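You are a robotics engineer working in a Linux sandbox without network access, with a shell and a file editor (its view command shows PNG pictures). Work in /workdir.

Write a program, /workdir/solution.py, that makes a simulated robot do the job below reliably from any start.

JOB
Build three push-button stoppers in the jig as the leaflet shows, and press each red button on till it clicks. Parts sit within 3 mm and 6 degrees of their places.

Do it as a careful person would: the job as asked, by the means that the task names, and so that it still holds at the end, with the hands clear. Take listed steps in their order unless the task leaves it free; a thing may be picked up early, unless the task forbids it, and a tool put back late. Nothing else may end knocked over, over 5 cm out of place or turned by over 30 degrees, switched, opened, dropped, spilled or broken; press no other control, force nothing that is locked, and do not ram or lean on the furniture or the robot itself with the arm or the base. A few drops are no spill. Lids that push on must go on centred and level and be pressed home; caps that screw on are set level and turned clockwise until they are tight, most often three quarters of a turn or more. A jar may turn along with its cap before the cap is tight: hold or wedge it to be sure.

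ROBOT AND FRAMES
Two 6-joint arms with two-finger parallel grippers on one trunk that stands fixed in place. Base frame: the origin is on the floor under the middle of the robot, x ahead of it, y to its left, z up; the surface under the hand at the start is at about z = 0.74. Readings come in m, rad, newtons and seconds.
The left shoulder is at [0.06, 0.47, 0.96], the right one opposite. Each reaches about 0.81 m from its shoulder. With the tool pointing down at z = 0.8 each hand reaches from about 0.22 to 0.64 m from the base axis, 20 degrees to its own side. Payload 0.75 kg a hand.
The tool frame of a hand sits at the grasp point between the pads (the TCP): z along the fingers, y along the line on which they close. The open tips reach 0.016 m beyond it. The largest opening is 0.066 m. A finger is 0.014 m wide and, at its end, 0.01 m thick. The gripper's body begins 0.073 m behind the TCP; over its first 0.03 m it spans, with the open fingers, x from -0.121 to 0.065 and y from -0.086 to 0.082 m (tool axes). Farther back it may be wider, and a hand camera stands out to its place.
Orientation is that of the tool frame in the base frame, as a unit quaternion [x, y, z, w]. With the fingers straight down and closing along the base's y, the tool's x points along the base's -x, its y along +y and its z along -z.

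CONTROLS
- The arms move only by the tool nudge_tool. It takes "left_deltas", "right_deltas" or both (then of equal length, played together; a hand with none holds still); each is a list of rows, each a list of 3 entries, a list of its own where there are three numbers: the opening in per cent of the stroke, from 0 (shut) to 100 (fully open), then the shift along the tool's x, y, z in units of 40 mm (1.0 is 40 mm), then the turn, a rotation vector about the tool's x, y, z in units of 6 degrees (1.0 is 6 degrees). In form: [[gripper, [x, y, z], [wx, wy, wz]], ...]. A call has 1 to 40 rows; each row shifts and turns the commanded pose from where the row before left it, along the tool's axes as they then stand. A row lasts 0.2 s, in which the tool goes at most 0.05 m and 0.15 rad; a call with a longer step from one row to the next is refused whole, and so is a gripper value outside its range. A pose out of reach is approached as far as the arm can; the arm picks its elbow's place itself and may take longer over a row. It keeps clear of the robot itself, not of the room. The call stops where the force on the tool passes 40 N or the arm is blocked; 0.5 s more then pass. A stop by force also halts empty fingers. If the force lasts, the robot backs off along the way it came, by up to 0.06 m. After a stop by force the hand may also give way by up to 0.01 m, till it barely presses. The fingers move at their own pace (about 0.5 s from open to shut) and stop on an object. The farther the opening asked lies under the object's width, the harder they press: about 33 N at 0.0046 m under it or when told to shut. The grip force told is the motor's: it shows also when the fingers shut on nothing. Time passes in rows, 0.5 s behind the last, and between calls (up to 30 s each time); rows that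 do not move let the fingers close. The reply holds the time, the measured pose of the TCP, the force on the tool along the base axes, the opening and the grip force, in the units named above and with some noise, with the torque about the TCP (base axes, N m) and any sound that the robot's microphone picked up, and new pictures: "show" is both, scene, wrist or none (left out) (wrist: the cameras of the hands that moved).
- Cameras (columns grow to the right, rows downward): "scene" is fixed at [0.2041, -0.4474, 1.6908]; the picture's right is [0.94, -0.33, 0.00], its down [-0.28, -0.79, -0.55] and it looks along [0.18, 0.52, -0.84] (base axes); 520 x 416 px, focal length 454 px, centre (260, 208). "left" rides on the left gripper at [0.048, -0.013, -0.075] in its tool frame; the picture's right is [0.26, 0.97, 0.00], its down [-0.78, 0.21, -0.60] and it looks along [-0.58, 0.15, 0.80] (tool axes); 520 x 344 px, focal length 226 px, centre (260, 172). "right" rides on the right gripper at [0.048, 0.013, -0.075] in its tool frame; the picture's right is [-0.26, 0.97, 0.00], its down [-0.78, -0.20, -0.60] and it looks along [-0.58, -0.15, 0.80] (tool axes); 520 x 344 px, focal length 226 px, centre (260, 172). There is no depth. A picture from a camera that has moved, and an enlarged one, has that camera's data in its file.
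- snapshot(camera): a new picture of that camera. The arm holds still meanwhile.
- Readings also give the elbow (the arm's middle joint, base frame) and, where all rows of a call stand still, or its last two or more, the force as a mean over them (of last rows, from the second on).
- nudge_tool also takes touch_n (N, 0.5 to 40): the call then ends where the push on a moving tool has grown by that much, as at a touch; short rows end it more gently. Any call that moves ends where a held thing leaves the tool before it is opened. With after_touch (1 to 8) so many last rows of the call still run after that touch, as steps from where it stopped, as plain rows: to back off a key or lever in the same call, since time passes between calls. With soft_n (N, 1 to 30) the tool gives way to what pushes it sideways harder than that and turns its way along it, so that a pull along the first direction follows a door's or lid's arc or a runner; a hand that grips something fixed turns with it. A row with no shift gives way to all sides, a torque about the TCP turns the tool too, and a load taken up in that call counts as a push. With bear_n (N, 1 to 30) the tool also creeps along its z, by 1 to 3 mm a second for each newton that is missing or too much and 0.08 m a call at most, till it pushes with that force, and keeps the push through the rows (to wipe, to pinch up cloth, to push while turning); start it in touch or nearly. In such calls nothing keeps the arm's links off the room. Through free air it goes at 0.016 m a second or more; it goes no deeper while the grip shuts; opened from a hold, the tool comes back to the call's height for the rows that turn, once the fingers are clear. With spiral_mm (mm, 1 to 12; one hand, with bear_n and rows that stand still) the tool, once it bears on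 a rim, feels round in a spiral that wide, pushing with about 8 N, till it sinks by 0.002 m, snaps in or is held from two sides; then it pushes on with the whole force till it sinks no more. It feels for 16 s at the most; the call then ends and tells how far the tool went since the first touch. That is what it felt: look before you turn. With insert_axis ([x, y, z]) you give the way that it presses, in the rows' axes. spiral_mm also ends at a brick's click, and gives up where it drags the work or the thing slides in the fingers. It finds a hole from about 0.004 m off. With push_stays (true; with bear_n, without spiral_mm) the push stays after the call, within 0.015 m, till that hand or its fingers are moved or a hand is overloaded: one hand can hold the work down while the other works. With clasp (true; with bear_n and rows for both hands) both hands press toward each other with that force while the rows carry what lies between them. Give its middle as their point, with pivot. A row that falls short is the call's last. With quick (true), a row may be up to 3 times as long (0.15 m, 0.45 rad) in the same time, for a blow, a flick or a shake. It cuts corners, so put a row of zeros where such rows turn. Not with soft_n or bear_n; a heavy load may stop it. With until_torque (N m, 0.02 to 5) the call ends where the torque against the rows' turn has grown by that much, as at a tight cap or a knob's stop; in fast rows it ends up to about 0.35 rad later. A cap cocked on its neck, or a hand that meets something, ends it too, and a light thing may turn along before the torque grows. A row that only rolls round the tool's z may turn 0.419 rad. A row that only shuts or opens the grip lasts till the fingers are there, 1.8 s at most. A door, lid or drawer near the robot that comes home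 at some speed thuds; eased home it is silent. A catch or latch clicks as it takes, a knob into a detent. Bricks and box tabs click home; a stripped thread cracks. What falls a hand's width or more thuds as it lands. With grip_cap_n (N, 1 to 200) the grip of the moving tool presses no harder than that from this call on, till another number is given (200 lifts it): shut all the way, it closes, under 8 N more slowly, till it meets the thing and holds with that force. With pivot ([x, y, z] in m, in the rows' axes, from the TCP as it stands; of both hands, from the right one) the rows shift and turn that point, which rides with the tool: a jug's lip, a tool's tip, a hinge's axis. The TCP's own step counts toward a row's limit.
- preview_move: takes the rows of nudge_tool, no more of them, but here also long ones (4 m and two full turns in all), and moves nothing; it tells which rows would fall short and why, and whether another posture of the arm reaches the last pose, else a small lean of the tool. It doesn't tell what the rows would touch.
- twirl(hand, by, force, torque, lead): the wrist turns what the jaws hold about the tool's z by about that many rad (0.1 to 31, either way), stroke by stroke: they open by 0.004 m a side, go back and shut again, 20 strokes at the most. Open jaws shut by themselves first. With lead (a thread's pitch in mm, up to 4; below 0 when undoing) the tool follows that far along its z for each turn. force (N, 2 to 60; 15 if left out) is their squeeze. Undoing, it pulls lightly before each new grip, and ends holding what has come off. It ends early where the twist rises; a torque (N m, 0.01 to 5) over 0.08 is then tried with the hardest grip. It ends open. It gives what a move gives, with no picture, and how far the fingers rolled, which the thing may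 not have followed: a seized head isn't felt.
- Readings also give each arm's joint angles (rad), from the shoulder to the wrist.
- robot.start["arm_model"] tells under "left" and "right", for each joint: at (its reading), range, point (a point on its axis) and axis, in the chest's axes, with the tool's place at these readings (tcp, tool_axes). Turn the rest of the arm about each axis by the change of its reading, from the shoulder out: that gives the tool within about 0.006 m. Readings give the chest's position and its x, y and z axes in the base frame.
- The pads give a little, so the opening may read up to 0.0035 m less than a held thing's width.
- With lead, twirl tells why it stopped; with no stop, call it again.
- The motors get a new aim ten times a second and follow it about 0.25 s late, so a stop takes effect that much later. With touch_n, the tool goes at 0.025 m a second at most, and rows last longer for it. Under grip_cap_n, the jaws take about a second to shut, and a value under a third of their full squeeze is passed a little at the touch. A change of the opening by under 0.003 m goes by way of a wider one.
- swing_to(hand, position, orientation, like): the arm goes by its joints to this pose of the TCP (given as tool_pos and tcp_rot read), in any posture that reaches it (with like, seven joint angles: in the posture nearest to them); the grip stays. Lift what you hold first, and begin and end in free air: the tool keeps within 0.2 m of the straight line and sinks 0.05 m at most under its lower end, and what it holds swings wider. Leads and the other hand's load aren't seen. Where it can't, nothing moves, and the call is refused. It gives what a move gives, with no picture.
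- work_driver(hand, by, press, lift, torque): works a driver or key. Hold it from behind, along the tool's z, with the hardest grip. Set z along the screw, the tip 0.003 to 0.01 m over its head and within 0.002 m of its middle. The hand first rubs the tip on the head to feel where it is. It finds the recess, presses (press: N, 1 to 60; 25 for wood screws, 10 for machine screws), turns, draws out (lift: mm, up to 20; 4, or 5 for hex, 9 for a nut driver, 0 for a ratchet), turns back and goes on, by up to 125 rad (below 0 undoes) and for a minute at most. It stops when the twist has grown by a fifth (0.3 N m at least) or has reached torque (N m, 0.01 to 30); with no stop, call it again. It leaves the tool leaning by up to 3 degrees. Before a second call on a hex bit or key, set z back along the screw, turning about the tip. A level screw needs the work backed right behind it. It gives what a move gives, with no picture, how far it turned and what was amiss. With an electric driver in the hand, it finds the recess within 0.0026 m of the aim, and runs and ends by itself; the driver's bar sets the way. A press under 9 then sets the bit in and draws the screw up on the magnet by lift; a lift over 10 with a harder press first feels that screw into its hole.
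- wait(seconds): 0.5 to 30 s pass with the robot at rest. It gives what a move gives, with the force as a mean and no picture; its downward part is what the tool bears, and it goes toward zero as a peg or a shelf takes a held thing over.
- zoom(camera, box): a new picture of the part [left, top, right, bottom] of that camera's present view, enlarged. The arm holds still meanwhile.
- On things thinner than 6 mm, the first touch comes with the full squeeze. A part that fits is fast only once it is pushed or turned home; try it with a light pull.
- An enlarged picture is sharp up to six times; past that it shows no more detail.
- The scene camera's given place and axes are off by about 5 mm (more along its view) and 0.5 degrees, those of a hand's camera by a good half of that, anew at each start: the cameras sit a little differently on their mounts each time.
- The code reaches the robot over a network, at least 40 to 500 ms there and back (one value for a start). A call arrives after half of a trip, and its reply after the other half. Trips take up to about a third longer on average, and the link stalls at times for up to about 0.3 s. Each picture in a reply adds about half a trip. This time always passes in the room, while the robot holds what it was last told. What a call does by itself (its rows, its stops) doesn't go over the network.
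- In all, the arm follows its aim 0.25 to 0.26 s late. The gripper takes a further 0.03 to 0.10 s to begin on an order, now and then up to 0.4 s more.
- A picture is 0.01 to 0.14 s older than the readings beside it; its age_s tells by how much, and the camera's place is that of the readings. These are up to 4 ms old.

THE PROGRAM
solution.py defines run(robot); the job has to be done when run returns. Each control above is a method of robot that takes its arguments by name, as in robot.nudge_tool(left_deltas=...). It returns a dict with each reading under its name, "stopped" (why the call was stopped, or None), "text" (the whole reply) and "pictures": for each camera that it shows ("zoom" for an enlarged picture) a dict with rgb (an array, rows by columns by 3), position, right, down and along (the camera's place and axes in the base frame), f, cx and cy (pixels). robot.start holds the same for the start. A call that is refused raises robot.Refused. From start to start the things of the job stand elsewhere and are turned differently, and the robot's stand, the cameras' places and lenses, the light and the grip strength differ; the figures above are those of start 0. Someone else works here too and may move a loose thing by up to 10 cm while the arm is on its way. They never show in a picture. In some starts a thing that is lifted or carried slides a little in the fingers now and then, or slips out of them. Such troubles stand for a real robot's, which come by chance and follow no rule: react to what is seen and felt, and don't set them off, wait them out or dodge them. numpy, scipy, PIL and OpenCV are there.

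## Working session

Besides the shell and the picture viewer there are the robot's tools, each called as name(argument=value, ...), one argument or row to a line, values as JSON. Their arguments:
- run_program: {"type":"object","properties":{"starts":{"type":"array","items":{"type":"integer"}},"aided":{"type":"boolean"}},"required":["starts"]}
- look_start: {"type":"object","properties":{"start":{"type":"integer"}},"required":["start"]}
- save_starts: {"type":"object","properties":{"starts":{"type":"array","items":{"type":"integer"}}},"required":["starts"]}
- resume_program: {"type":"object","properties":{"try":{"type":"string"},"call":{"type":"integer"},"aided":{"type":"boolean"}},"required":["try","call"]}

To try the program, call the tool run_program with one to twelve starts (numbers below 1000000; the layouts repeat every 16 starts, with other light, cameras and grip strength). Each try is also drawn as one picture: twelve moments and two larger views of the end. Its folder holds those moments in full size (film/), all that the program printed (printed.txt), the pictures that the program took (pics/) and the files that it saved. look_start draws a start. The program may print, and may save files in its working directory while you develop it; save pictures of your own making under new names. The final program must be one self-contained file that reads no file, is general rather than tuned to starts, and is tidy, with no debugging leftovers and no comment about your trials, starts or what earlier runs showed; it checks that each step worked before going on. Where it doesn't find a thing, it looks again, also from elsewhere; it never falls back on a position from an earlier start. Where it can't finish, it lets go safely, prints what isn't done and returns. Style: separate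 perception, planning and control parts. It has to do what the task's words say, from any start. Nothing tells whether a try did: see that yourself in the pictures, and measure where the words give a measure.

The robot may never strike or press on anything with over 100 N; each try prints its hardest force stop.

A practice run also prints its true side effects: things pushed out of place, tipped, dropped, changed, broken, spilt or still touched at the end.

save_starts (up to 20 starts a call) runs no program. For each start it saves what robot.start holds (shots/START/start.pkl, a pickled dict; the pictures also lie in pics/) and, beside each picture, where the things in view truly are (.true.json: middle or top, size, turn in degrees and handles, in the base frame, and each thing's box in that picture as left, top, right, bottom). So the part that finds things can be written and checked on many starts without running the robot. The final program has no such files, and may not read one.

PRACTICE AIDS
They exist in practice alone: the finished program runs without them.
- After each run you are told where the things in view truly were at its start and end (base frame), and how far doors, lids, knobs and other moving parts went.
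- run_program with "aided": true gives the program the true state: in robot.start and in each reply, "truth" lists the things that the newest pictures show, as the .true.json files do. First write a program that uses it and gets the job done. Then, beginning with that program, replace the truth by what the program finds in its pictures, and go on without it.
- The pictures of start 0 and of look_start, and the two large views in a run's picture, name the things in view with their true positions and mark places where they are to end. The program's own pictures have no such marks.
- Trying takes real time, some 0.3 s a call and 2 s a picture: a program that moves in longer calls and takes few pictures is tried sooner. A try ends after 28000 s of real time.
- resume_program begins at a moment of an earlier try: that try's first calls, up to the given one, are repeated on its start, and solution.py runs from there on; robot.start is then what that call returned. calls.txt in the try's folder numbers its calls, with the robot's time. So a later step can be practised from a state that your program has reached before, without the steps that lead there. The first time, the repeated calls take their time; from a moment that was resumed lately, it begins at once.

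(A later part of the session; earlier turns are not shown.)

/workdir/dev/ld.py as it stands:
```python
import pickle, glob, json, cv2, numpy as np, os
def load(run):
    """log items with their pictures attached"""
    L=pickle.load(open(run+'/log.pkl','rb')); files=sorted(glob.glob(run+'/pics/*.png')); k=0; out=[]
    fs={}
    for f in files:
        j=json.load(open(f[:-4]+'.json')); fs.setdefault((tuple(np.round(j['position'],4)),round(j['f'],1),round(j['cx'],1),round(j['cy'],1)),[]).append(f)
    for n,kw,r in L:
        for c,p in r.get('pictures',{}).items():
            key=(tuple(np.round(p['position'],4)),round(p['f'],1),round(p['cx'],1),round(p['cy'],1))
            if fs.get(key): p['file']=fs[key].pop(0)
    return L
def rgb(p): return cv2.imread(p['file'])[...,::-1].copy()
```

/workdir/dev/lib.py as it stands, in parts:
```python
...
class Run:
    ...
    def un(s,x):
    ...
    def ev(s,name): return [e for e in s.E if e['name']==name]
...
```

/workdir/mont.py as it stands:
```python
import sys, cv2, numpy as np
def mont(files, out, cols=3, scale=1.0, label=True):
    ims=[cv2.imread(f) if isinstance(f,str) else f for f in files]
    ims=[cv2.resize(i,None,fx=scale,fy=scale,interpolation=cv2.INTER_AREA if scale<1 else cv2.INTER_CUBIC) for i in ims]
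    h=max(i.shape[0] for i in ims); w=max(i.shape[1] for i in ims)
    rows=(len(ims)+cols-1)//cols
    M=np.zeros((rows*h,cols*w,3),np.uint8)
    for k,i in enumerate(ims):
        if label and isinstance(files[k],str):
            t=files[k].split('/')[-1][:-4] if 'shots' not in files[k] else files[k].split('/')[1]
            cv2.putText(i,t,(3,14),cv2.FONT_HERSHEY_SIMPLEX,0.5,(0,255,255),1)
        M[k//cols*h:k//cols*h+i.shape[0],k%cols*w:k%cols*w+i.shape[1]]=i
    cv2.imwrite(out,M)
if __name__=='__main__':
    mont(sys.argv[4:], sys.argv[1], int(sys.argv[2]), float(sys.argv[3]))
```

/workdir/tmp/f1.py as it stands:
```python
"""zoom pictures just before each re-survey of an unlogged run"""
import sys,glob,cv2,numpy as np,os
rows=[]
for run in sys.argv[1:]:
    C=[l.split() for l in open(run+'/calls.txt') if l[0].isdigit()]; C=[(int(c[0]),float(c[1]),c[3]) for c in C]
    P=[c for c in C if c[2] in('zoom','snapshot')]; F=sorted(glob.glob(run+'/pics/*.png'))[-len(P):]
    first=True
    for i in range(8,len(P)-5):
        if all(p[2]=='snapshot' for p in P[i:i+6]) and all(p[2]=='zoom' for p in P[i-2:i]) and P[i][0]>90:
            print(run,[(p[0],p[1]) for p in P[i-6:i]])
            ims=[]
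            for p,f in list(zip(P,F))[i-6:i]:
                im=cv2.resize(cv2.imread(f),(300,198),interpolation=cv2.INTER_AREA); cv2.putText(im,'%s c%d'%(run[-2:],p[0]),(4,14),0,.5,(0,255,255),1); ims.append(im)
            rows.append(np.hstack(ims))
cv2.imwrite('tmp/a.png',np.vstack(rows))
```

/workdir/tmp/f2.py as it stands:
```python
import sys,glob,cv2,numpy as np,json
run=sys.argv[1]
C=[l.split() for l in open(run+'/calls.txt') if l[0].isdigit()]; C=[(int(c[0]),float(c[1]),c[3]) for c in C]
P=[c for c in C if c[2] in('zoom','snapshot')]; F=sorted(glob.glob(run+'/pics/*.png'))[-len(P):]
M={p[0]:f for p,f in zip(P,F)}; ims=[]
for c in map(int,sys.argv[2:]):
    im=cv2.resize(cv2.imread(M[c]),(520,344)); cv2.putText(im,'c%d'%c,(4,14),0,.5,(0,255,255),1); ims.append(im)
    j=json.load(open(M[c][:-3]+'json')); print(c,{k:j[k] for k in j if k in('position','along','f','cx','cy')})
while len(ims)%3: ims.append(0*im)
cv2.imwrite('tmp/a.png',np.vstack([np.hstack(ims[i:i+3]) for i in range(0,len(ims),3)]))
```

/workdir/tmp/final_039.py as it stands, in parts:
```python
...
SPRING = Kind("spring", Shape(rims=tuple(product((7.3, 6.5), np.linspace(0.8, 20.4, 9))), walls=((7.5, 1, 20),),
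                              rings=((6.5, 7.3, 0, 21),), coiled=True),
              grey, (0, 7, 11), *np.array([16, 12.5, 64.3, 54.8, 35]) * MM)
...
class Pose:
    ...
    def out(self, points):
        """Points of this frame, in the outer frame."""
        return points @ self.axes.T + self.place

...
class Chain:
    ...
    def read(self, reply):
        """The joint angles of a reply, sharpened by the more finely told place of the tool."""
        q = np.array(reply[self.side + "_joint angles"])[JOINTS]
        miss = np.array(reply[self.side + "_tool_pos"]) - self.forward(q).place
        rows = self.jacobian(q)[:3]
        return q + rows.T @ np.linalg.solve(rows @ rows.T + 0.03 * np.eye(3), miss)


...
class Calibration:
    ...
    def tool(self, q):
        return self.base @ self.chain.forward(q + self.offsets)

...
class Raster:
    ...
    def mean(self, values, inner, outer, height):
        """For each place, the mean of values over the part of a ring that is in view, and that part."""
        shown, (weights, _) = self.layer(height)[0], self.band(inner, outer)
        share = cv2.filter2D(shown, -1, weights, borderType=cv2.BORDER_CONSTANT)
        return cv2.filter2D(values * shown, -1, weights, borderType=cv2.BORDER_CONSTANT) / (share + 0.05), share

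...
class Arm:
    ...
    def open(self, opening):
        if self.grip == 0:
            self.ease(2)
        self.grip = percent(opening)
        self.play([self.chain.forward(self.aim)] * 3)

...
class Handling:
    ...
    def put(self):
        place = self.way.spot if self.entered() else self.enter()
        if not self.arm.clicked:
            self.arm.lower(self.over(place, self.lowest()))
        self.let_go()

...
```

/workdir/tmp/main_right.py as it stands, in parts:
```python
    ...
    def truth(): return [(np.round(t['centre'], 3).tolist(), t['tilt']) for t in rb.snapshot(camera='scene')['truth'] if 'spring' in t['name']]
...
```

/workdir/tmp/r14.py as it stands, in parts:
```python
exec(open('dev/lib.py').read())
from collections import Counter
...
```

View /workdir/tmp/a.png

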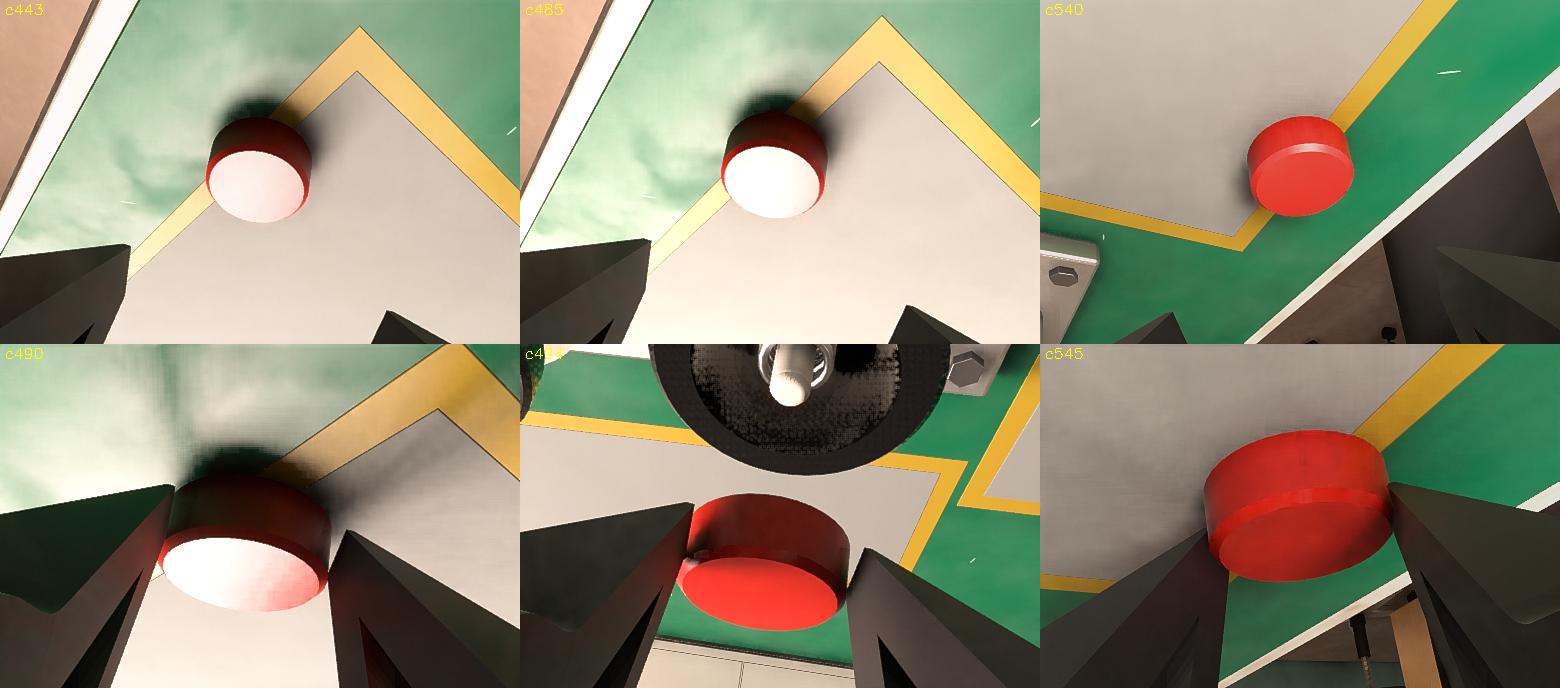

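run_program(
  starts=[98,99,100,101,102,103,104,107,111,112],
)

```text
start 98: the program ran to its end; ended at 954 s after 510 calls; force stops 0; side effects: none; picture: runs/040_start98/film.png
truly, at the start (base frame, m): stopper valve middle [0.524, 0.384, 0.765], turned 162.0 degrees; valve seal middle [0.27, 0.181, 0.746], turned 91.0 degrees; stopper body middle [0.462, 0.1, 0.76], turned -16.0 degrees; button spring middle [0.362, -0.147, 0.751], turned 171.0 degrees; stopper valve middle [0.433, 0.347, 0.765], turned 11.0 degrees; valve seal middle [0.344, 0.503, 0.746], turned -147.0 degrees; stopper body middle [0.482, 0.006, 0.76], turned -139.0 degrees; button spring middle [0.471, -0.223, 0.751], turned -115.0 degrees; stopper valve middle [0.532, 0.224, 0.765], turned 70.0 degrees; valve seal middle [0.433, 0.267, 0.746], turned -107.0 degrees; stopper body middle [0.467, -0.129, 0.76], turned -145.0 degrees; button spring middle [0.377, -0.198, 0.751], turned 103.0 degrees; push button middle [0.298, -0.201, 0.746], turned 42.0 degrees; push button middle [0.243, 0.072, 0.746], turned 39.0 degrees; push button middle [0.247, -0.301, 0.746], turned 79.0 degrees; leaflet middle [0.735, 0.094, 0.873], turned -84.0 degrees
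truly, at the end (base frame, m): stopper body middle [0.34, 0.175, 0.781], turned -20.0 degrees; stopper valve middle [0.34, 0.09, 0.779], turned -24.0 degrees; stopper body middle [0.34, 0.09, 0.781], turned -146.0 degrees; button spring middle [0.34, 0.09, 0.786], turned -83.0 degrees; stopper body middle [0.34, 0.005, 0.781], turned -125.0 degrees; push button middle [0.34, 0.09, 0.804], turned 12.0 degrees; push button middle [0.34, 0.175, 0.804], turned -2.0 degrees; push button middle [0.34, 0.005, 0.804], turned 67.0 degrees; ribbed pressure screw middle [0.275, 0.665, 0.753], turned -90.0 degrees; blue handled key middle [0.49, 0.645, 0.779], turned 0.0 degrees; screw base middle [0.32, 0.79, 0.758], turned -90.0 degrees; silvered liner middle [0.49, 0.78, 0.829], turned 90.0 degrees
Setback: a valve is not where it was.
Setback: the fingers landed on something beside a spring.
All three stoppers are built and clicked.

start 99: the program ran to its end; ended at 766 s after 417 calls; force stops 0; side effects: none; picture: runs/040_start99/film.png
truly, at the start (base frame, m): stopper valve middle [0.268, 0.215, 0.765], turned 121.0 degrees; valve seal middle [0.327, 0.319, 0.746], turned 58.0 degrees; stopper body middle [0.5, 0.028, 0.76], turned 75.0 degrees; button spring middle [0.294, -0.187, 0.751], turned 165.0 degrees; stopper valve middle [0.613, 0.359, 0.765], turned 157.0 degrees; valve seal middle [0.491, 0.178, 0.746], turned 65.0 degrees; stopper body middle [0.442, -0.154, 0.76], turned -104.0 degrees; button spring middle [0.444, -0.236, 0.751], turned 160.0 degrees; stopper valve middle [0.335, 0.477, 0.765], turned 36.0 degrees; valve seal middle [0.413, 0.248, 0.746], turned 101.0 degrees; stopper body middle [0.316, 0.123,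 0.76], turned 111.0 degrees; button spring middle [0.261, -0.078, 0.751], turned 163.0 degrees; push button middle [0.569, -0.127, 0.746], turned -152.0 degrees; push button middle [0.299, 0.039, 0.746], turned 120.0 degrees; push button middle [0.367, -0.242, 0.746], turned 77.0 degrees
truly, at the end (base frame, m): stopper body middle [0.39, 0.041, 0.781], turned 68.0 degrees; valve seal middle [0.391, -0.045, 0.764], turned 42.0 degrees; stopper body middle [0.391, -0.045, 0.781], turned -91.0 degrees; button spring middle [0.391, 0.04, 0.786], turned -175.0 degrees; stopper body middle [0.391, 0.126, 0.781], turned 104.0 degrees; push button middle [0.391, 0.04, 0.804], turned -129.0 degrees; push button middle [0.39, 0.125, 0.804], turned 119.0 degrees; push button middle [0.391, -0.045, 0.804], turned 92.0 degrees; ribbed pressure screw middle [0.325, 0.615, 0.753], turned -90.0 degrees; blue handled key middle [0.54, 0.595, 0.779], turned 0.0 degrees; screw base middle [0.37, 0.74, 0.758], turned -90.0 degrees; silvered liner middle [0.54, 0.73, 0.829], turned 90.0 degrees
All three stoppers are built and clicked.

start 100: the program ran to its end; ended at 885 s after 463 calls; force stops 0; side effects: none; picture: runs/040_start100/film.png
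truly, at the start (base frame, m): stopper valve middle [0.468, 0.397, 0.765], turned 146.0 degrees; valve seal middle [0.345, 0.375, 0.746], turned 78.0 degrees; stopper body middle [0.567, 0.15, 0.76], turned 161.0 degrees; button spring middle [0.341, -0.124, 0.751], turned 4.0 degrees; stopper valve middle [0.33, 0.459, 0.765], turned 148.0 degrees; valve seal middle [0.466, 0.481, 0.746], turned -170.0 degrees; stopper body middle [0.296, 0.251, 0.76], turned -79.0 degrees; button spring middle [0.498, 0.104, 0.751], turned 30.0 degrees; stopper valve middle [0.296, 0.043, 0.765], turned 53.0 degrees; valve seal middle [0.306, 0.118, 0.746], turned 24.0 degrees; stopper body middle [0.524, -0.082, 0.76], turned 151.0 degrees; button spring middle [0.296, -0.101, 0.751], turned -128.0 degrees; push button middle [0.543, 0.033, 0.746], turned 128.0 degrees; push button middle [0.482, 0.21, 0.746], turned -53.0 degrees; push button middle [0.406, -0.08, 0.746], turned 5.0 degrees
truly, at the end (base frame, m): stopper body middle [0.39, 0.225, 0.781], turned 157.0 degrees; valve seal middle [0.39, 0.141, 0.764], turned 144.0 degrees; stopper body middle [0.39, 0.141, 0.781], turned -81.0 degrees; stopper body middle [0.39, 0.055, 0.781], turned 169.0 degrees; button spring middle [0.39, 0.14, 0.786], turned -89.0 degrees; push button middle [0.39, 0.14, 0.804], turned 126.0 degrees; push button middle [0.39, 0.225, 0.804], turned -58.0 degrees; push button middle [0.39, 0.055, 0.804], turned 14.0 degrees; ribbed pressure screw middle [0.325, 0.715, 0.753], turned -90.0 degrees; blue handled key middle [0.54, 0.695, 0.779], turned 0.0 degrees; screw base middle [0.37, 0.84, 0.758], turned -90.0 degrees; silvered liner middle [0.54, 0.83, 0.829], turned 90.0 degrees
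All three stoppers are built and clicked.

start 101: the program ran to its end; ended at 880 s after 459 calls; force stops 0; side effects: none; picture: runs/040_start101/film.png
truly, at the start (base frame, m): stopper valve middle [0.379, 0.394, 0.765], turned 59.0 degrees; valve seal middle [0.304, 0.271, 0.746], turned -29.0 degrees; stopper body middle [0.302, 0.137, 0.76], turned -74.0 degrees; button spring middle [0.344, -0.23, 0.751], turned 162.0 degrees; stopper valve middle [0.406, 0.292, 0.765], turned -106.0 degrees; valve seal middle [0.459, 0.448, 0.746], turned -72.0 degrees; stopper body middle [0.509, 0.082, 0.76], turned -156.0 degrees; button spring middle [0.629, -0.085, 0.751], turned 160.0 degrees; stopper valve middle [0.597, 0.5, 0.765], turned -175.0 degrees; valve seal middle [0.672, 0.26, 0.746], turned -169.0 degrees; stopper body middle [0.553, -0.067, 0.76], turned -177.0 degrees; button spring middle [0.442, -0.196, 0.751], turned -9.0 degrees; push button middle [0.329, -0.151, 0.746], turned -159.0 degrees; push button middle [0.393, -0.127, 0.746], turned -174.0 degrees; push button middle [0.315, 0.06, 0.746], turned 83.0 degrees; blue handled key middle [0.54, 0.645, 0.779], turned 0.0 degrees
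truly, at the end (base frame, m): stopper body middle [0.39, 0.175, 0.781], turned -91.0 degrees; valve seal middle [0.39, 0.09, 0.764], turned -116.0 degrees; stopper body middle [0.39, 0.09, 0.781], turned -164.0 degrees; stopper valve middle [0.391, 0.175, 0.779], turned 139.0 degrees; stopper body middle [0.391, 0.005, 0.781], turned -162.0 degrees; button spring middle [0.391, 0.088, 0.786], turned 45.0 degrees; push button middle [0.391, 0.005, 0.804], turned -155.0 degrees; push button middle [0.391, 0.09, 0.804], turned -130.0 degrees; push button middle [0.391, 0.175, 0.804], turned 55.0 degrees; ribbed pressure screw middle [0.325, 0.665, 0.753], turned -90.0 degrees; blue handled key middle [0.54, 0.645, 0.779], turned 0.0 degrees; screw base middle [0.37, 0.79, 0.758], turned -90.0 degrees; silvered liner middle [0.54, 0.78, 0.829], turned 90.0 degrees
All three stoppers are built and clicked.

start 102: the program ran to its end; ended at 837 s after 422 calls; force stops 0; side effects: none; picture: runs/040_start102/film.png
truly, at the start (base frame, m): stopper valve middle [0.423, 0.26, 0.765], turned -169.0 degrees; valve seal middle [0.468, 0.187, 0.746], turned 84.0 degrees; stopper body middle [0.551, 0.039, 0.76], turned 84.0 degrees; button spring middle [0.617, -0.225, 0.751], turned 176.0 degrees; stopper valve middle [0.34, 0.158, 0.765], turned -149.0 degrees; valve seal middle [0.345, -0.026, 0.746], turned -59.0 degrees; stopper body middle [0.565, -0.055, 0.76], turned -130.0 degrees; button spring middle [0.562, -0.301, 0.751], turned 14.0 degrees; stopper valve middle [0.441, 0.346, 0.765], turned -70.0 degrees; valve seal middle [0.591, 0.138, 0.746], turned -45.0 degrees; stopper body middle [0.583, -0.16, 0.76], turned 7.0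 degrees; button spring middle [0.468, -0.252, 0.751], turned -69.0 degrees; push button middle [0.502, -0.177, 0.746], turned 27.0 degrees; push button middle [0.41, -0.313, 0.746], turned 161.0 degrees; push button middle [0.376, -0.14, 0.746], turned 155.0 degrees; ribbed pressure screw middle [0.375, 0.565, 0.753], turned -90.0 degrees
truly, at the end (base frame, m): stopper valve middle [0.44, 0.075, 0.779], turned 174.0 degrees; valve seal middle [0.44, 0.075, 0.764], turned 74.0 degrees; stopper body middle [0.439, 0.075, 0.781], turned 79.0 degrees; button spring middle [0.439, 0.075, 0.786], turned -153.0 degrees; stopper body middle [0.44, -0.094, 0.781], turned -124.0 degrees; stopper valve middle [0.44, -0.01, 0.779], turned -101.0 degrees; valve seal middle [0.44, -0.011, 0.764], turned -79.0 degrees; stopper body middle [0.44, -0.011, 0.781], turned 28.0 degrees; push button middle [0.44, -0.01, 0.804], turned 89.0 degrees; push button middle [0.44, -0.095, 0.804], turned -178.0 degrees; push button middle [0.44, 0.075, 0.804], turned -164.0 degrees; ribbed pressure screw middle [0.375, 0.565, 0.753], turned -90.0 degrees; screw base middle [0.42, 0.69, 0.758], turned -90.0 degrees; blue handled key middle [0.59, 0.545, 0.779], turned 0.0 degrees; silvered liner middle [0.59, 0.68, 0.829], turned 90.0 degrees; parts block middle [0.352, 0.88, 0.746], turned -90.0 degrees
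All three stoppers are built and clicked.

start 103: the program ran to its end; ended at 897 s after 483 calls; force stops 0; side effects: none; picture: runs/040_start103/film.png
truly, at the start (base frame, m): stopper valve middle [0.609, -0.07, 0.765], turned -98.0 degrees; valve seal middle [0.307, 0.2, 0.746], turned 70.0 degrees; stopper body middle [0.493, -0.102, 0.76], turned -73.0 degrees; button spring middle [0.492, -0.167, 0.751], turned 7.0 degrees; stopper valve middle [0.341, 0.117, 0.765], turned -83.0 degrees; valve seal middle [0.419, 0.198, 0.746], turned 75.0 degrees; stopper body middle [0.311, -0.186, 0.76], turned -85.0 degrees; button spring middle [0.546, -0.213, 0.751], turned 172.0 degrees; stopper valve middle [0.291, -0.01, 0.765], turned -134.0 degrees; valve seal middle [0.6, 0.2, 0.746], turned 27.0 degrees; stopper body middle [0.481, -0.391, 0.76], turned -133.0 degrees; button spring middle [0.582, -0.496, 0.751], turned 159.0 degrees; push button middle [0.593, -0.174, 0.746], turned 82.0 degrees; push button middle [0.319, -0.452, 0.746], turned -152.0 degrees; push button middle [0.286, -0.312, 0.746], turned 158.0 degrees
truly, at the end (base frame, m): stopper valve middle [0.39, -0.159, 0.779], turned -26.0 degrees; stopper body middle [0.39, -0.245, 0.781], turned -80.0 degrees; button spring middle [0.39, -0.075, 0.786], turned 19.0 degrees; valve seal middle [0.39, -0.245, 0.764], turned 21.0 degrees; stopper body middle [0.39, -0.076, 0.781], turned -54.0 degrees; valve seal middle [0.391, -0.075, 0.764], turned -5.0 degrees; stopper body middle [0.39, -0.16, 0.781], turned -99.0 degrees; push button middle [0.391, -0.075, 0.804], turned 104.0 degrees; push button middle [0.39, -0.159, 0.804], turned -112.0 degrees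; push button middle [0.39, -0.245, 0.804], turned 158.0 degrees; screw base middle [0.37, 0.54, 0.758], turned -90.0 degrees; ribbed pressure screw middle [0.325, 0.415, 0.753], turned -90.0 degrees; silvered liner middle [0.54, 0.53, 0.829], turned 90.0 degrees; parts block middle [0.302, 0.73, 0.746], turned -90.0 degrees; blue handled key middle [0.54, 0.395, 0.779], turned 0.0 degrees
All three stoppers are built and clicked.

start 104: the program ran to its end; ended at 2238 s after 926 calls; force stops 0; side effects: none; picture: runs/040_start104/film.png
truly, at the start (base frame, m): stopper valve middle [0.299, 0.335, 0.765], turned -7.0 degrees; valve seal middle [0.543, 0.415, 0.746], turned -176.0 degrees; stopper body middle [0.272, 0.14, 0.76], turned 150.0 degrees; button spring middle [0.312, 0.037, 0.751], turned 153.0 degrees; stopper valve middle [0.455, 0.241, 0.765], turned 17.0 degrees; valve seal middle [0.494, 0.009, 0.746], turned 49.0 degrees; stopper body middle [0.597, -0.146, 0.76], turned -12.0 degrees; button spring middle [0.28, -0.262, 0.751], turned 179.0 degrees; stopper valve middle [0.487, 0.099, 0.765], turned -102.0 degrees; valve seal middle [0.453, 0.309, 0.746], turned 84.0 degrees; stopper body middle [0.585, 0.032, 0.76], turned 179.0 degrees; button spring middle [0.579, -0.025, 0.751], turned 164.0 degrees; push button middle [0.386, -0.327, 0.746], turned -42.0 degrees; push button middle [0.343, -0.171, 0.746], turned -71.0 degrees; push button middle [0.546, -0.259, 0.746], turned -101.0 degrees
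truly, at the end (base frame, m): stopper valve middle [0.39, 0.04, 0.779], turned -29.0 degrees; stopper body middle [0.39, 0.125, 0.781], turned 147.0 degrees; button spring middle [0.312, 0.037, 0.751], turned 153.0 degrees; stopper valve middle [0.39, -0.044, 0.779], turned -7.0 degrees; valve seal middle [0.389, -0.044, 0.764], turned 77.0 degrees; stopper body middle [0.391, 0.04, 0.781], turned 14.0 degrees; button spring middle [0.28, -0.262, 0.751], turned 179.0 degrees; stopper valve middle [0.39, 0.125, 0.779], turned -107.0 degrees; stopper body middle [0.416, -0.123, 0.765], turned -109.0 degrees; button spring middle [0.579, -0.025, 0.751], turned 164.0 degrees; push button middle [0.386, -0.327, 0.746], turned -42.0 degrees; push button middle [0.343, -0.171, 0.746], turned -71.0 degrees; push button middle [0.546, -0.259, 0.746], turned -101.0 degrees; blue handled key middle [0.54, 0.595, 0.779], turned 0.0 degrees; screw base middle [0.37, 0.74, 0.758], turned -90.0 degrees; silvered liner middle [0.54, 0.73, 0.829], turned 90.0 degrees
Setback: no seal has arrived in the nest.
Setback: no body has arrived in the nest.
Setback: no loose body was found.
Setback: no loose body was found.
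Setback: no loose body was found.
Setback: no loose body was found.
Setback: no loose body was found.
Setback: no loose body was found.
Setback: no loose body was found.
Stopped, as 8 attempts at a body have failed.
Not done: the body of 1 of the 3 stoppers; the spring of 3 of the 3 stoppers; the button of 3 of the 3 stoppers.

start 107: the program ran to its end; ended at 860 s after 469 calls; force stops 0; side effects: none; picture: runs/040_start107/film.png
truly, at the start (base frame, m): stopper valve middle [0.541, 0.138, 0.765], turned 98.0 degrees; valve seal middle [0.446, 0.271, 0.746], turned -103.0 degrees; stopper body middle [0.64, 0.105, 0.76], turned -45.0 degrees; button spring middle [0.375, -0.257, 0.751], turned 173.0 degrees; stopper valve middle [0.333, -0.041, 0.765], turned -99.0 degrees; valve seal middle [0.356, 0.216, 0.746], turned -44.0 degrees; stopper body middle [0.607, -0.315, 0.76], turned 146.0 degrees; button spring middle [0.362, -0.114, 0.751], turned -172.0 degrees; stopper valve middle [0.588, 0.221, 0.765], turned 26.0 degrees; valve seal middle [0.515, -0.033, 0.746], turned 36.0 degrees; stopper body middle [0.586, -0.123, 0.76], turned -34.0 degrees; button spring middle [0.418, -0.35, 0.751], turned 169.0 degrees; push button middle [0.423, -0.258, 0.746], turned -37.0 degrees; push button middle [0.342, -0.207, 0.746], turned 122.0 degrees; push button middle [0.348, -0.365, 0.746], turned -105.0 degrees
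truly, at the end (base frame, m): stopper body middle [0.44, 0.025, 0.781], turned -63.0 degrees; stopper body middle [0.44, -0.059, 0.781], turned 178.0 degrees; button spring middle [0.442, 0.025, 0.786], turned -138.0 degrees; stopper valve middle [0.44, 0.025, 0.779], turned 2.0 degrees; stopper body middle [0.44, -0.145, 0.781], turned -28.0 degrees; push button middle [0.44, 0.025, 0.804], turned -15.0 degrees; push button middle [0.441, -0.145, 0.804], turned 119.0 degrees; push button middle [0.44, -0.06, 0.804], turned -78.0 degrees; ribbed pressure screw middle [0.375, 0.515, 0.753], turned -90.0 degrees; screw base middle [0.42, 0.64, 0.758], turned -90.0 degrees; silvered liner middle [0.59, 0.63, 0.829], turned 90.0 degrees; blue handled key middle [0.59, 0.495, 0.779], turned 0.0 degrees; parts block middle [0.352, 0.83, 0.746], turned -90.0 degrees
Setback: a valve is not where it was.
All three stoppers are built and clicked.

start 111: the program ran to its end; ended at 727 s after 443 calls; force stops 0; side effects: none; picture: runs/040_start111/film.png
truly, at the start (base frame, m): stopper valve middle [0.507, 0.115, 0.765], turned -61.0 degrees; valve seal middle [0.282, 0.025, 0.746], turned -173.0 degrees; stopper body middle [0.297, -0.109, 0.76], turned 114.0 degrees; button spring middle [0.587, 0.049, 0.751], turned -22.0 degrees; stopper valve middle [0.327, 0.249, 0.765], turned -175.0 degrees; valve seal middle [0.359, 0.174, 0.746], turned 47.0 degrees; stopper body middle [0.362, -0.288, 0.76], turned -168.0 degrees; button spring middle [0.475, -0.214, 0.751], turned 159.0 degrees; stopper valve middle [0.474, 0.19, 0.765], turned -3.0 degrees; valve seal middle [0.589, 0.271, 0.746], turned 5.0 degrees; stopper body middle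 [0.513, -0.05, 0.76], turned -129.0 degrees; button spring middle [0.436, -0.359, 0.751], turned -98.0 degrees; push button middle [0.602, -0.158, 0.746], turned 99.0 degrees; push button middle [0.473, -0.432, 0.746], turned -33.0 degrees; push button middle [0.301, -0.203, 0.746], turned -6.0 degrees
truly, at the end (base frame, m): stopper valve middle [0.39, -0.145, 0.779], turned -68.0 degrees; stopper body middle [0.39, -0.145, 0.781], turned 117.0 degrees; button spring middle [0.389, 0.027, 0.786], turned -37.0 degrees; stopper body middle [0.391, -0.059, 0.781], turned -146.0 degrees; stopper valve middle [0.391, -0.06, 0.779], turned -26.0 degrees; valve seal middle [0.391, -0.06, 0.764], turned -32.0 degrees; stopper body middle [0.39, 0.026, 0.781], turned -114.0 degrees; push button middle [0.39, 0.026, 0.804], turned 126.0 degrees; push button middle [0.391, -0.06, 0.804], turned 14.0 degrees; push button middle [0.39, -0.145, 0.804], turned -9.0 degrees; ribbed pressure screw middle [0.325, 0.515, 0.753], turned -90.0 degrees; screw base middle [0.37, 0.64, 0.758], turned -90.0 degrees; silvered liner middle [0.54, 0.63, 0.829], turned 90.0 degrees; blue handled key middle [0.54, 0.495, 0.779], turned 0.0 degrees
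All three stoppers are built and clicked.

start 112: the program ran to its end; ended at 737 s after 415 calls; force stops 0; side effects: none; picture: runs/040_start112/film.png
truly, at the start (base frame, m): stopper valve middle [0.337, 0.426, 0.765], turned 36.0 degrees; valve seal middle [0.517, 0.176, 0.746], turned -111.0 degrees; stopper body middle [0.41, 0.278, 0.76], turned 9.0 degrees; button spring middle [0.396, -0.154, 0.751], turned -143.0 degrees; stopper valve middle [0.608, 0.211, 0.765], turned -72.0 degrees; valve seal middle [0.664, 0.324, 0.746], turned 94.0 degrees; stopper body middle [0.345, -0.078, 0.76], turned -3.0 degrees; button spring middle [0.558, -0.066, 0.751], turned 16.0 degrees; stopper valve middle [0.603, 0.054, 0.765], turned 33.0 degrees; valve seal middle [0.494, 0.297, 0.746], turned -173.0 degrees; stopper body middle [0.623, -0.222, 0.76], turned 177.0 degrees; button spring middle [0.394, -0.239, 0.751], turned -16.0 degrees; push button middle [0.351, -0.161, 0.746], turned -99.0 degrees; push button middle [0.461, -0.225, 0.746], turned 172.0 degrees; push button middle [0.474, -0.301, 0.746], turned -73.0 degrees
truly, at the end (base frame, m): stopper valve middle [0.44, 0.125, 0.779], turned 1.0 degrees; valve seal middle [0.44, 0.124, 0.764], turned -152.0 degrees; stopper body middle [0.44, 0.124, 0.781], turned -6.0 degrees; stopper valve middle [0.44, 0.04, 0.779], turned -97.0 degrees; stopper body middle [0.441, 0.04, 0.781], turned 9.0 degrees; button spring middle [0.44, 0.123, 0.786], turned 19.0 degrees; valve seal middle [0.44, 0.04, 0.764], turned 159.0 degrees; stopper body middle [0.441, -0.044, 0.781], turned -158.0 degrees; push button middle [0.44, 0.125, 0.804], turned -48.0 degrees; push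 button middle [0.44, 0.04, 0.804], turned -166.0 degrees; push button middle [0.441, -0.045, 0.804], turned -47.0 degrees; screw base middle [0.42, 0.74, 0.758], turned -90.0 degrees; blue handled key middle [0.59, 0.595, 0.779], turned 0.0 degrees; silvered liner middle [0.59, 0.73, 0.829], turned 90.0 degrees
All three stoppers are built and clicked.
```

```bash
cd /workdir; python3 tmp/f1.py runs/040_start104 | head -3; python3 - <<'E'
import cv2,numpy as np
a=cv2.imread('/workdir/tmp/a.png')[:198*2]; f=cv2.imread('/workdir/runs/040_start104/film.png')[600:,:640]
f=cv2.resize(f,None,fx=1.4,fy=1.4); f=np.hstack([f,np.zeros((f.shape[0],1800-f.shape[1],3),np.uint8)])
cv2.imwrite('/workdir/tmp/a.png',np.vstack([a,f]))
E
```

```text
runs/040_start104 [(197, 398.8), (200, 403.9), (205, 410.7), (210, 418.3), (213, 425.1), (216, 436.0)]
runs/040_start104 [(343, 705.6), (347, 712.1), (350, 715.8), (357, 723.8), (360, 731.5), (364, 742.8)]
runs/040_start104 [(393, 792.2), (395, 794.9), (398, 817.8), (401, 836.6), (403, 845.1), (405, 852.2)]
```

View /workdir/tmp/a.png

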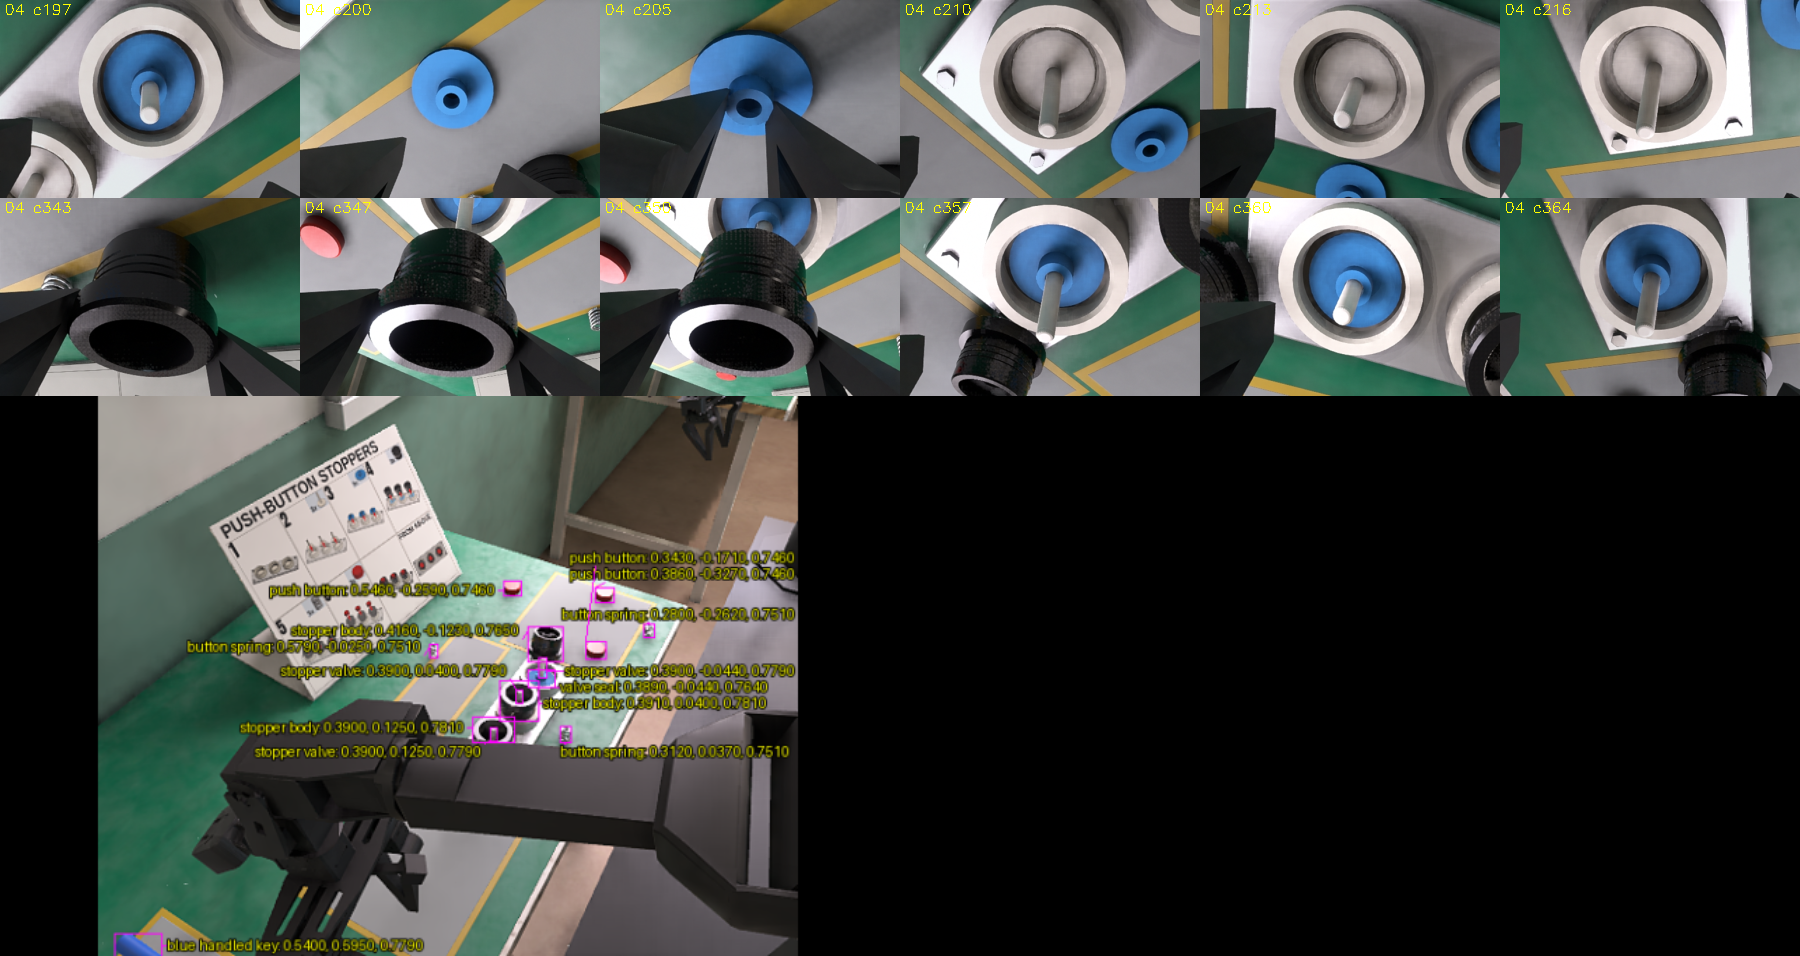

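```bash
cd /workdir && sed -n '/^33[6-9] /p;/^3[45][0-9] /p' runs/040_start104/calls.txt | cut -c1-100| tr '\n' ';'; echo; python3 tmp/f2.py runs/040_start104 343 347 350 357 360 364 | head -3
```

```text
336 697.8 s nudge_tool;337 698.7 s swing_to;338 698.9 s zoom;339 700.5 s nudge_tool;340 701.6 s nudge_tool;341 703.3 s nudge_tool;342 705.4 s nudge_tool;343 705.6 s zoom;344 708.4 s nudge_tool;345 711.1 s nudge_tool;346 712.0 s swing_to;347 712.1 s zoom;348 713.9 s nudge_tool;349 715.5 s nudge_tool;350 715.8 s zoom;351 717.7 s nudge_tool;352 718.8 s nudge_tool;353 720.1 s nudge_tool;354 721.2 s nudge_tool;355 722.7 s nudge_tool;356 723.6 s swing_to;357 723.8 s zoom;358 730.5 s nudge_tool;359 731.3 s swing_to;
343 {'position': [0.5134, 0.0686, 0.8271], 'along': [0.7816, -0.4722, -0.4077], 'f': 391.6, 'cx': 254.8, 'cy': 281.2}
347 {'position': [0.3328, 0.0105, 0.9144], 'along': [0.5966, -0.6856, -0.4173], 'f': 391.6, 'cx': 254.8, 'cy': 281.2}
350 {'position': [0.334, 0.0073, 0.8791], 'along': [0.5969, -0.6887, -0.4115], 'f': 391.6, 'cx': 254.8, 'cy': 281.2}
```

View /workdir/tmp/a.png

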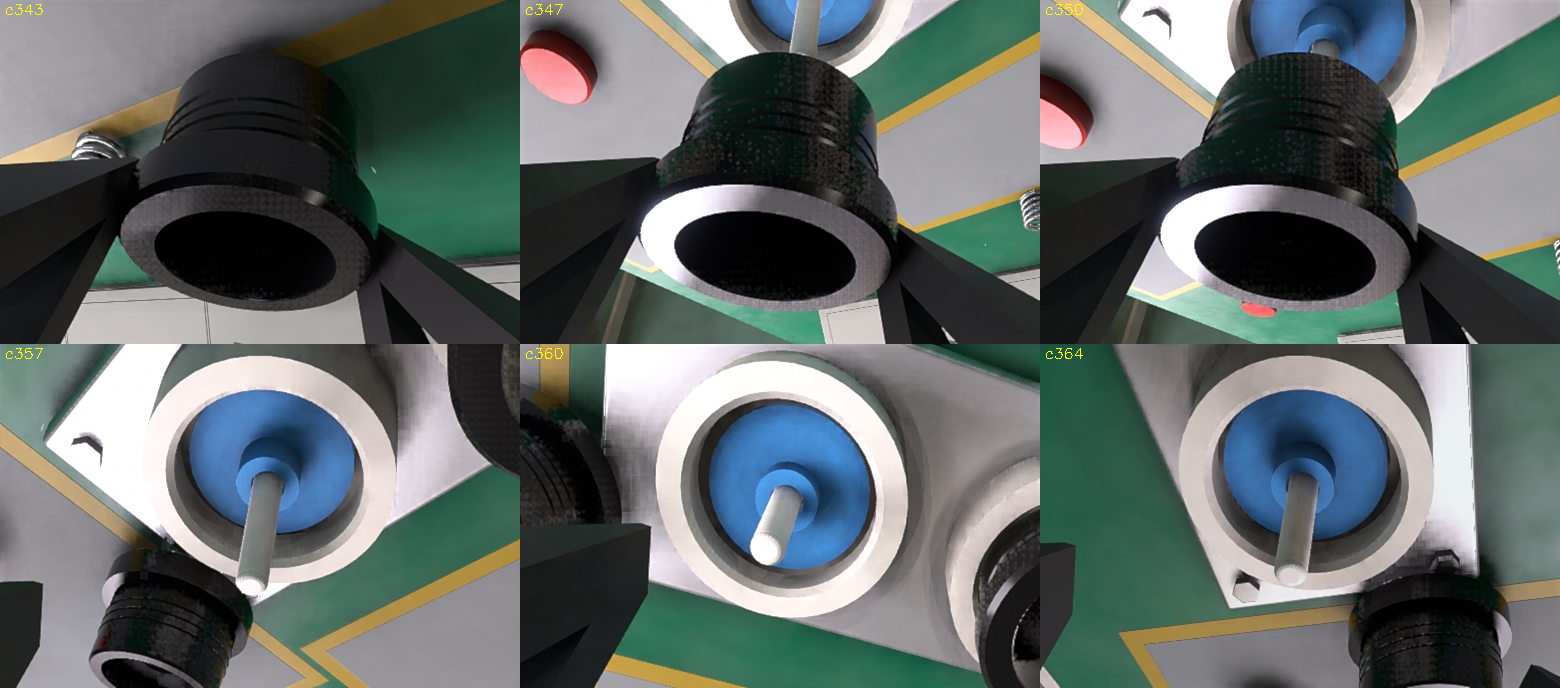

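```bash
cd /workdir && cat > solution.py <<'E'
def run(robot):
    print({k: robot.start[k] for k in ("left_tool_pos", "left_force", "left_grip_width")})
    for cam in ("left", "scene"):
        r = robot.snapshot(camera=cam)
        for t in r["truth"]:
            if abs(t["centre"][0] - 0.39) < 0.03 and abs(t["centre"][1] + 0.045) < 0.03:
                print(cam, t["name"], t["centre"], t["foot_top_z"], t["tilt"])
E
```

```text
(no output)
```

resume_program(
  try="040_start104",
  call=351,
  aided=true,
)

```text
start 104: the program ran to its end; ended at 712 s after 2 calls; force stops 0; side effects: stop body3 is still touched; stop body3 does not stay where it was left; picture: runs/041_start104/film.png
truly, at the start (base frame, m): stopper valve middle [0.299, 0.335, 0.765], turned -7.0 degrees; valve seal middle [0.543, 0.415, 0.746], turned -176.0 degrees; stopper body middle [0.272, 0.14, 0.76], turned 150.0 degrees; button spring middle [0.312, 0.037, 0.751], turned 153.0 degrees; stopper valve middle [0.455, 0.241, 0.765], turned 17.0 degrees; valve seal middle [0.494, 0.009, 0.746], turned 49.0 degrees; stopper body middle [0.597, -0.146, 0.76], turned -12.0 degrees; button spring middle [0.28, -0.262, 0.751], turned 179.0 degrees; stopper valve middle [0.487, 0.099, 0.765], turned -102.0 degrees; valve seal middle [0.453, 0.309, 0.746], turned 84.0 degrees; stopper body middle [0.585, 0.032, 0.76], turned 179.0 degrees; button spring middle [0.579, -0.025, 0.751], turned 164.0 degrees; push button middle [0.386, -0.327, 0.746], turned -42.0 degrees; push button middle [0.343, -0.171, 0.746], turned -71.0 degrees; push button middle [0.546, -0.259, 0.746], turned -101.0 degrees
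truly, at the end (base frame, m): stopper valve middle [0.391, 0.041, 0.779], turned -33.0 degrees; stopper body middle [0.391, 0.125, 0.781], turned 147.0 degrees; button spring middle [0.312, 0.037, 0.751], turned 153.0 degrees; stopper valve middle [0.39, -0.045, 0.779], turned -5.0 degrees; valve seal middle [0.39, -0.044, 0.764], turned 36.0 degrees; stopper body middle [0.39, 0.041, 0.781], turned 14.0 degrees; button spring middle [0.28, -0.262, 0.751], turned 179.0 degrees; stopper valve middle [0.391, 0.124, 0.779], turned -103.0 degrees; stopper body middle [0.393, -0.052, 0.814], turned 165.0 degrees; button spring middle [0.579, -0.025, 0.751], turned 164.0 degrees; push button middle [0.386, -0.327, 0.746], turned -42.0 degrees; push button middle [0.343, -0.171, 0.746], turned -71.0 degrees; push button middle [0.546, -0.259, 0.746], turned -101.0 degrees; leaflet middle [0.764, -0.051, 0.873], turned -95.0 degrees
{'left_tool_pos': [0.3881, -0.0564, 0.8368], 'left_force': [-0.3, 2.1, 9.4], 'left_grip_width': 0.0557}
left stopper valve [0.39, -0.045, 0.779] [0.753, 0.805] 0
left valve seal [0.39, -0.045, 0.764] [0.758, 0.769] 0
left stopper body [0.393, -0.052, 0.814] [0.787, 0.841] 10
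scene stopper valve [0.39, -0.045, 0.779] [0.754, 0.805] 0
scene valve seal [0.39, -0.044, 0.764] [0.758, 0.769] 0
scene stopper body [0.393, -0.052, 0.814] [0.787, 0.841] 10
```

```bash
cd /workdir && cp tmp/final_039.py solution.py; cat > tmp/r15.py <<'E'
exec(open('dev/lib.py').read())
D={};E={}
for run in sorted(sum((glob.glob('runs/'+a+'_*') for a in sys.argv[1:]),[])):
    R=Run(run); R.truth(150,SPRING)
    for e in R.ev('put'):
        if 'err' in e: continue
        w=R.un(e['args'][0][1]); side=w.side; k=w.part.kind
        if w.stack is None: continue
        fs=[f for f in R.ev('in_hand') if e['call']<=f['call']<=e['end']]
        if not fs: continue
        cal=replace(R.cal[side],values=fs[-1]['args'][0][3]); held=R.un(fs[-1]['out']).pose
        lo=[l for l in R.ev('lower') if e['call']<=l['call']<=e['end']]
        if lo:
            c=lo[-1]['end']-1
            while side+'_tool_pos' not in R.L[c][2]: c-=1
            D.setdefault(k.name,[]).append(cal.tool(cal.chain.read(R.L[c][2])).out(held.place)[2]*1e3)
        f=fs[0]; p=cal.tool(f['args'][0][1][2])@R.un(f['out']).pose
        T=min(R.truth(f['call']-1,k),key=lambda t:np.linalg.norm(t[0]-p.place),default=None)
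        if T and T[1]<3 and np.linalg.norm(T[0]-p.place)<.02:
            far=round(w.stack.nest[1]/.085)*(-1 if side=='left' else 1)
            E.setdefault((side,far),[]).append(np.r_[(p.place-T[0])*1e3,np.degrees(np.arccos(min(1,-w.put.axes[2,2])))])
for k,v in D.items(): print(k,len(v),'foot after lowering: highest',np.sort(v)[::-1][:8].round(),'median',np.median(v).round())
for k,v in sorted(E.items()):
    v=np.array(v); print(k,len(v),'mean',v.mean(0).round(1),'sd',v.std(0).round(1),'max|xy| %.1f'%np.hypot(v[:,0],v[:,1]).max(),'z range',v[:,2].min().round(1),v[:,2].max().round(1))
E
python3 tmp/r15.py 030 035 037 038
```

```text
valve 96 foot after lowering: highest [17. 17. 17. 16. 15. 15. 15. 15.] median 14.0
seal 96 foot after lowering: highest [28. 28. 28. 27. 27. 27. 27. 27.] median 26.0
body 96 foot after lowering: highest [27. 27. 25. 24. 24. 23. 23. 23.] median 22.0
spring 96 foot after lowering: highest [57. 57. 57. 56. 56. 56. 56. 56.] median 54.0
button 12 foot after lowering: highest [61. 61. 60. 60. 60. 59. 59. 59.] median 59.0
('left', -1) 118 mean [ 0.1 -0.2  0.6  4.8] sd [0.8 0.5 0.8 8.6] max|xy| 3.8 z range -4.8 3.5
('left', 0) 88 mean [ 0.3 -0.3  0.6  8.5] sd [0.6 0.6 0.6 8.5] max|xy| 2.1 z range -2.2 1.8
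('left', 1) 43 mean [ 0.3 -0.2  0.6 10.5] sd [ 0.7  0.7  0.7 11.2] max|xy| 2.0 z range -0.5 2.3
('right', -1) 111 mean [0.1 0.  0.6 4. ] sd [0.7 0.6 0.8 7. ] max|xy| 2.5 z range -2.1 2.8
('right', 0) 69 mean [0.1 0.2 0.3 7.1] sd [0.7 0.8 0.8 7.9] max|xy| 3.0 z range -3.4 1.9
('right', 1) 39 mean [ 0.1  0.3  0.  15.9] sd [0.8 0.7 0.9 9.7] max|xy| 2.7 z range -2.2 1.6
```

save_starts(
  starts=[104],
)

```text
shots/104: start.pkl, pics/000_scene.true.json, pics/000_right.true.json, pics/000_left.true.json
```

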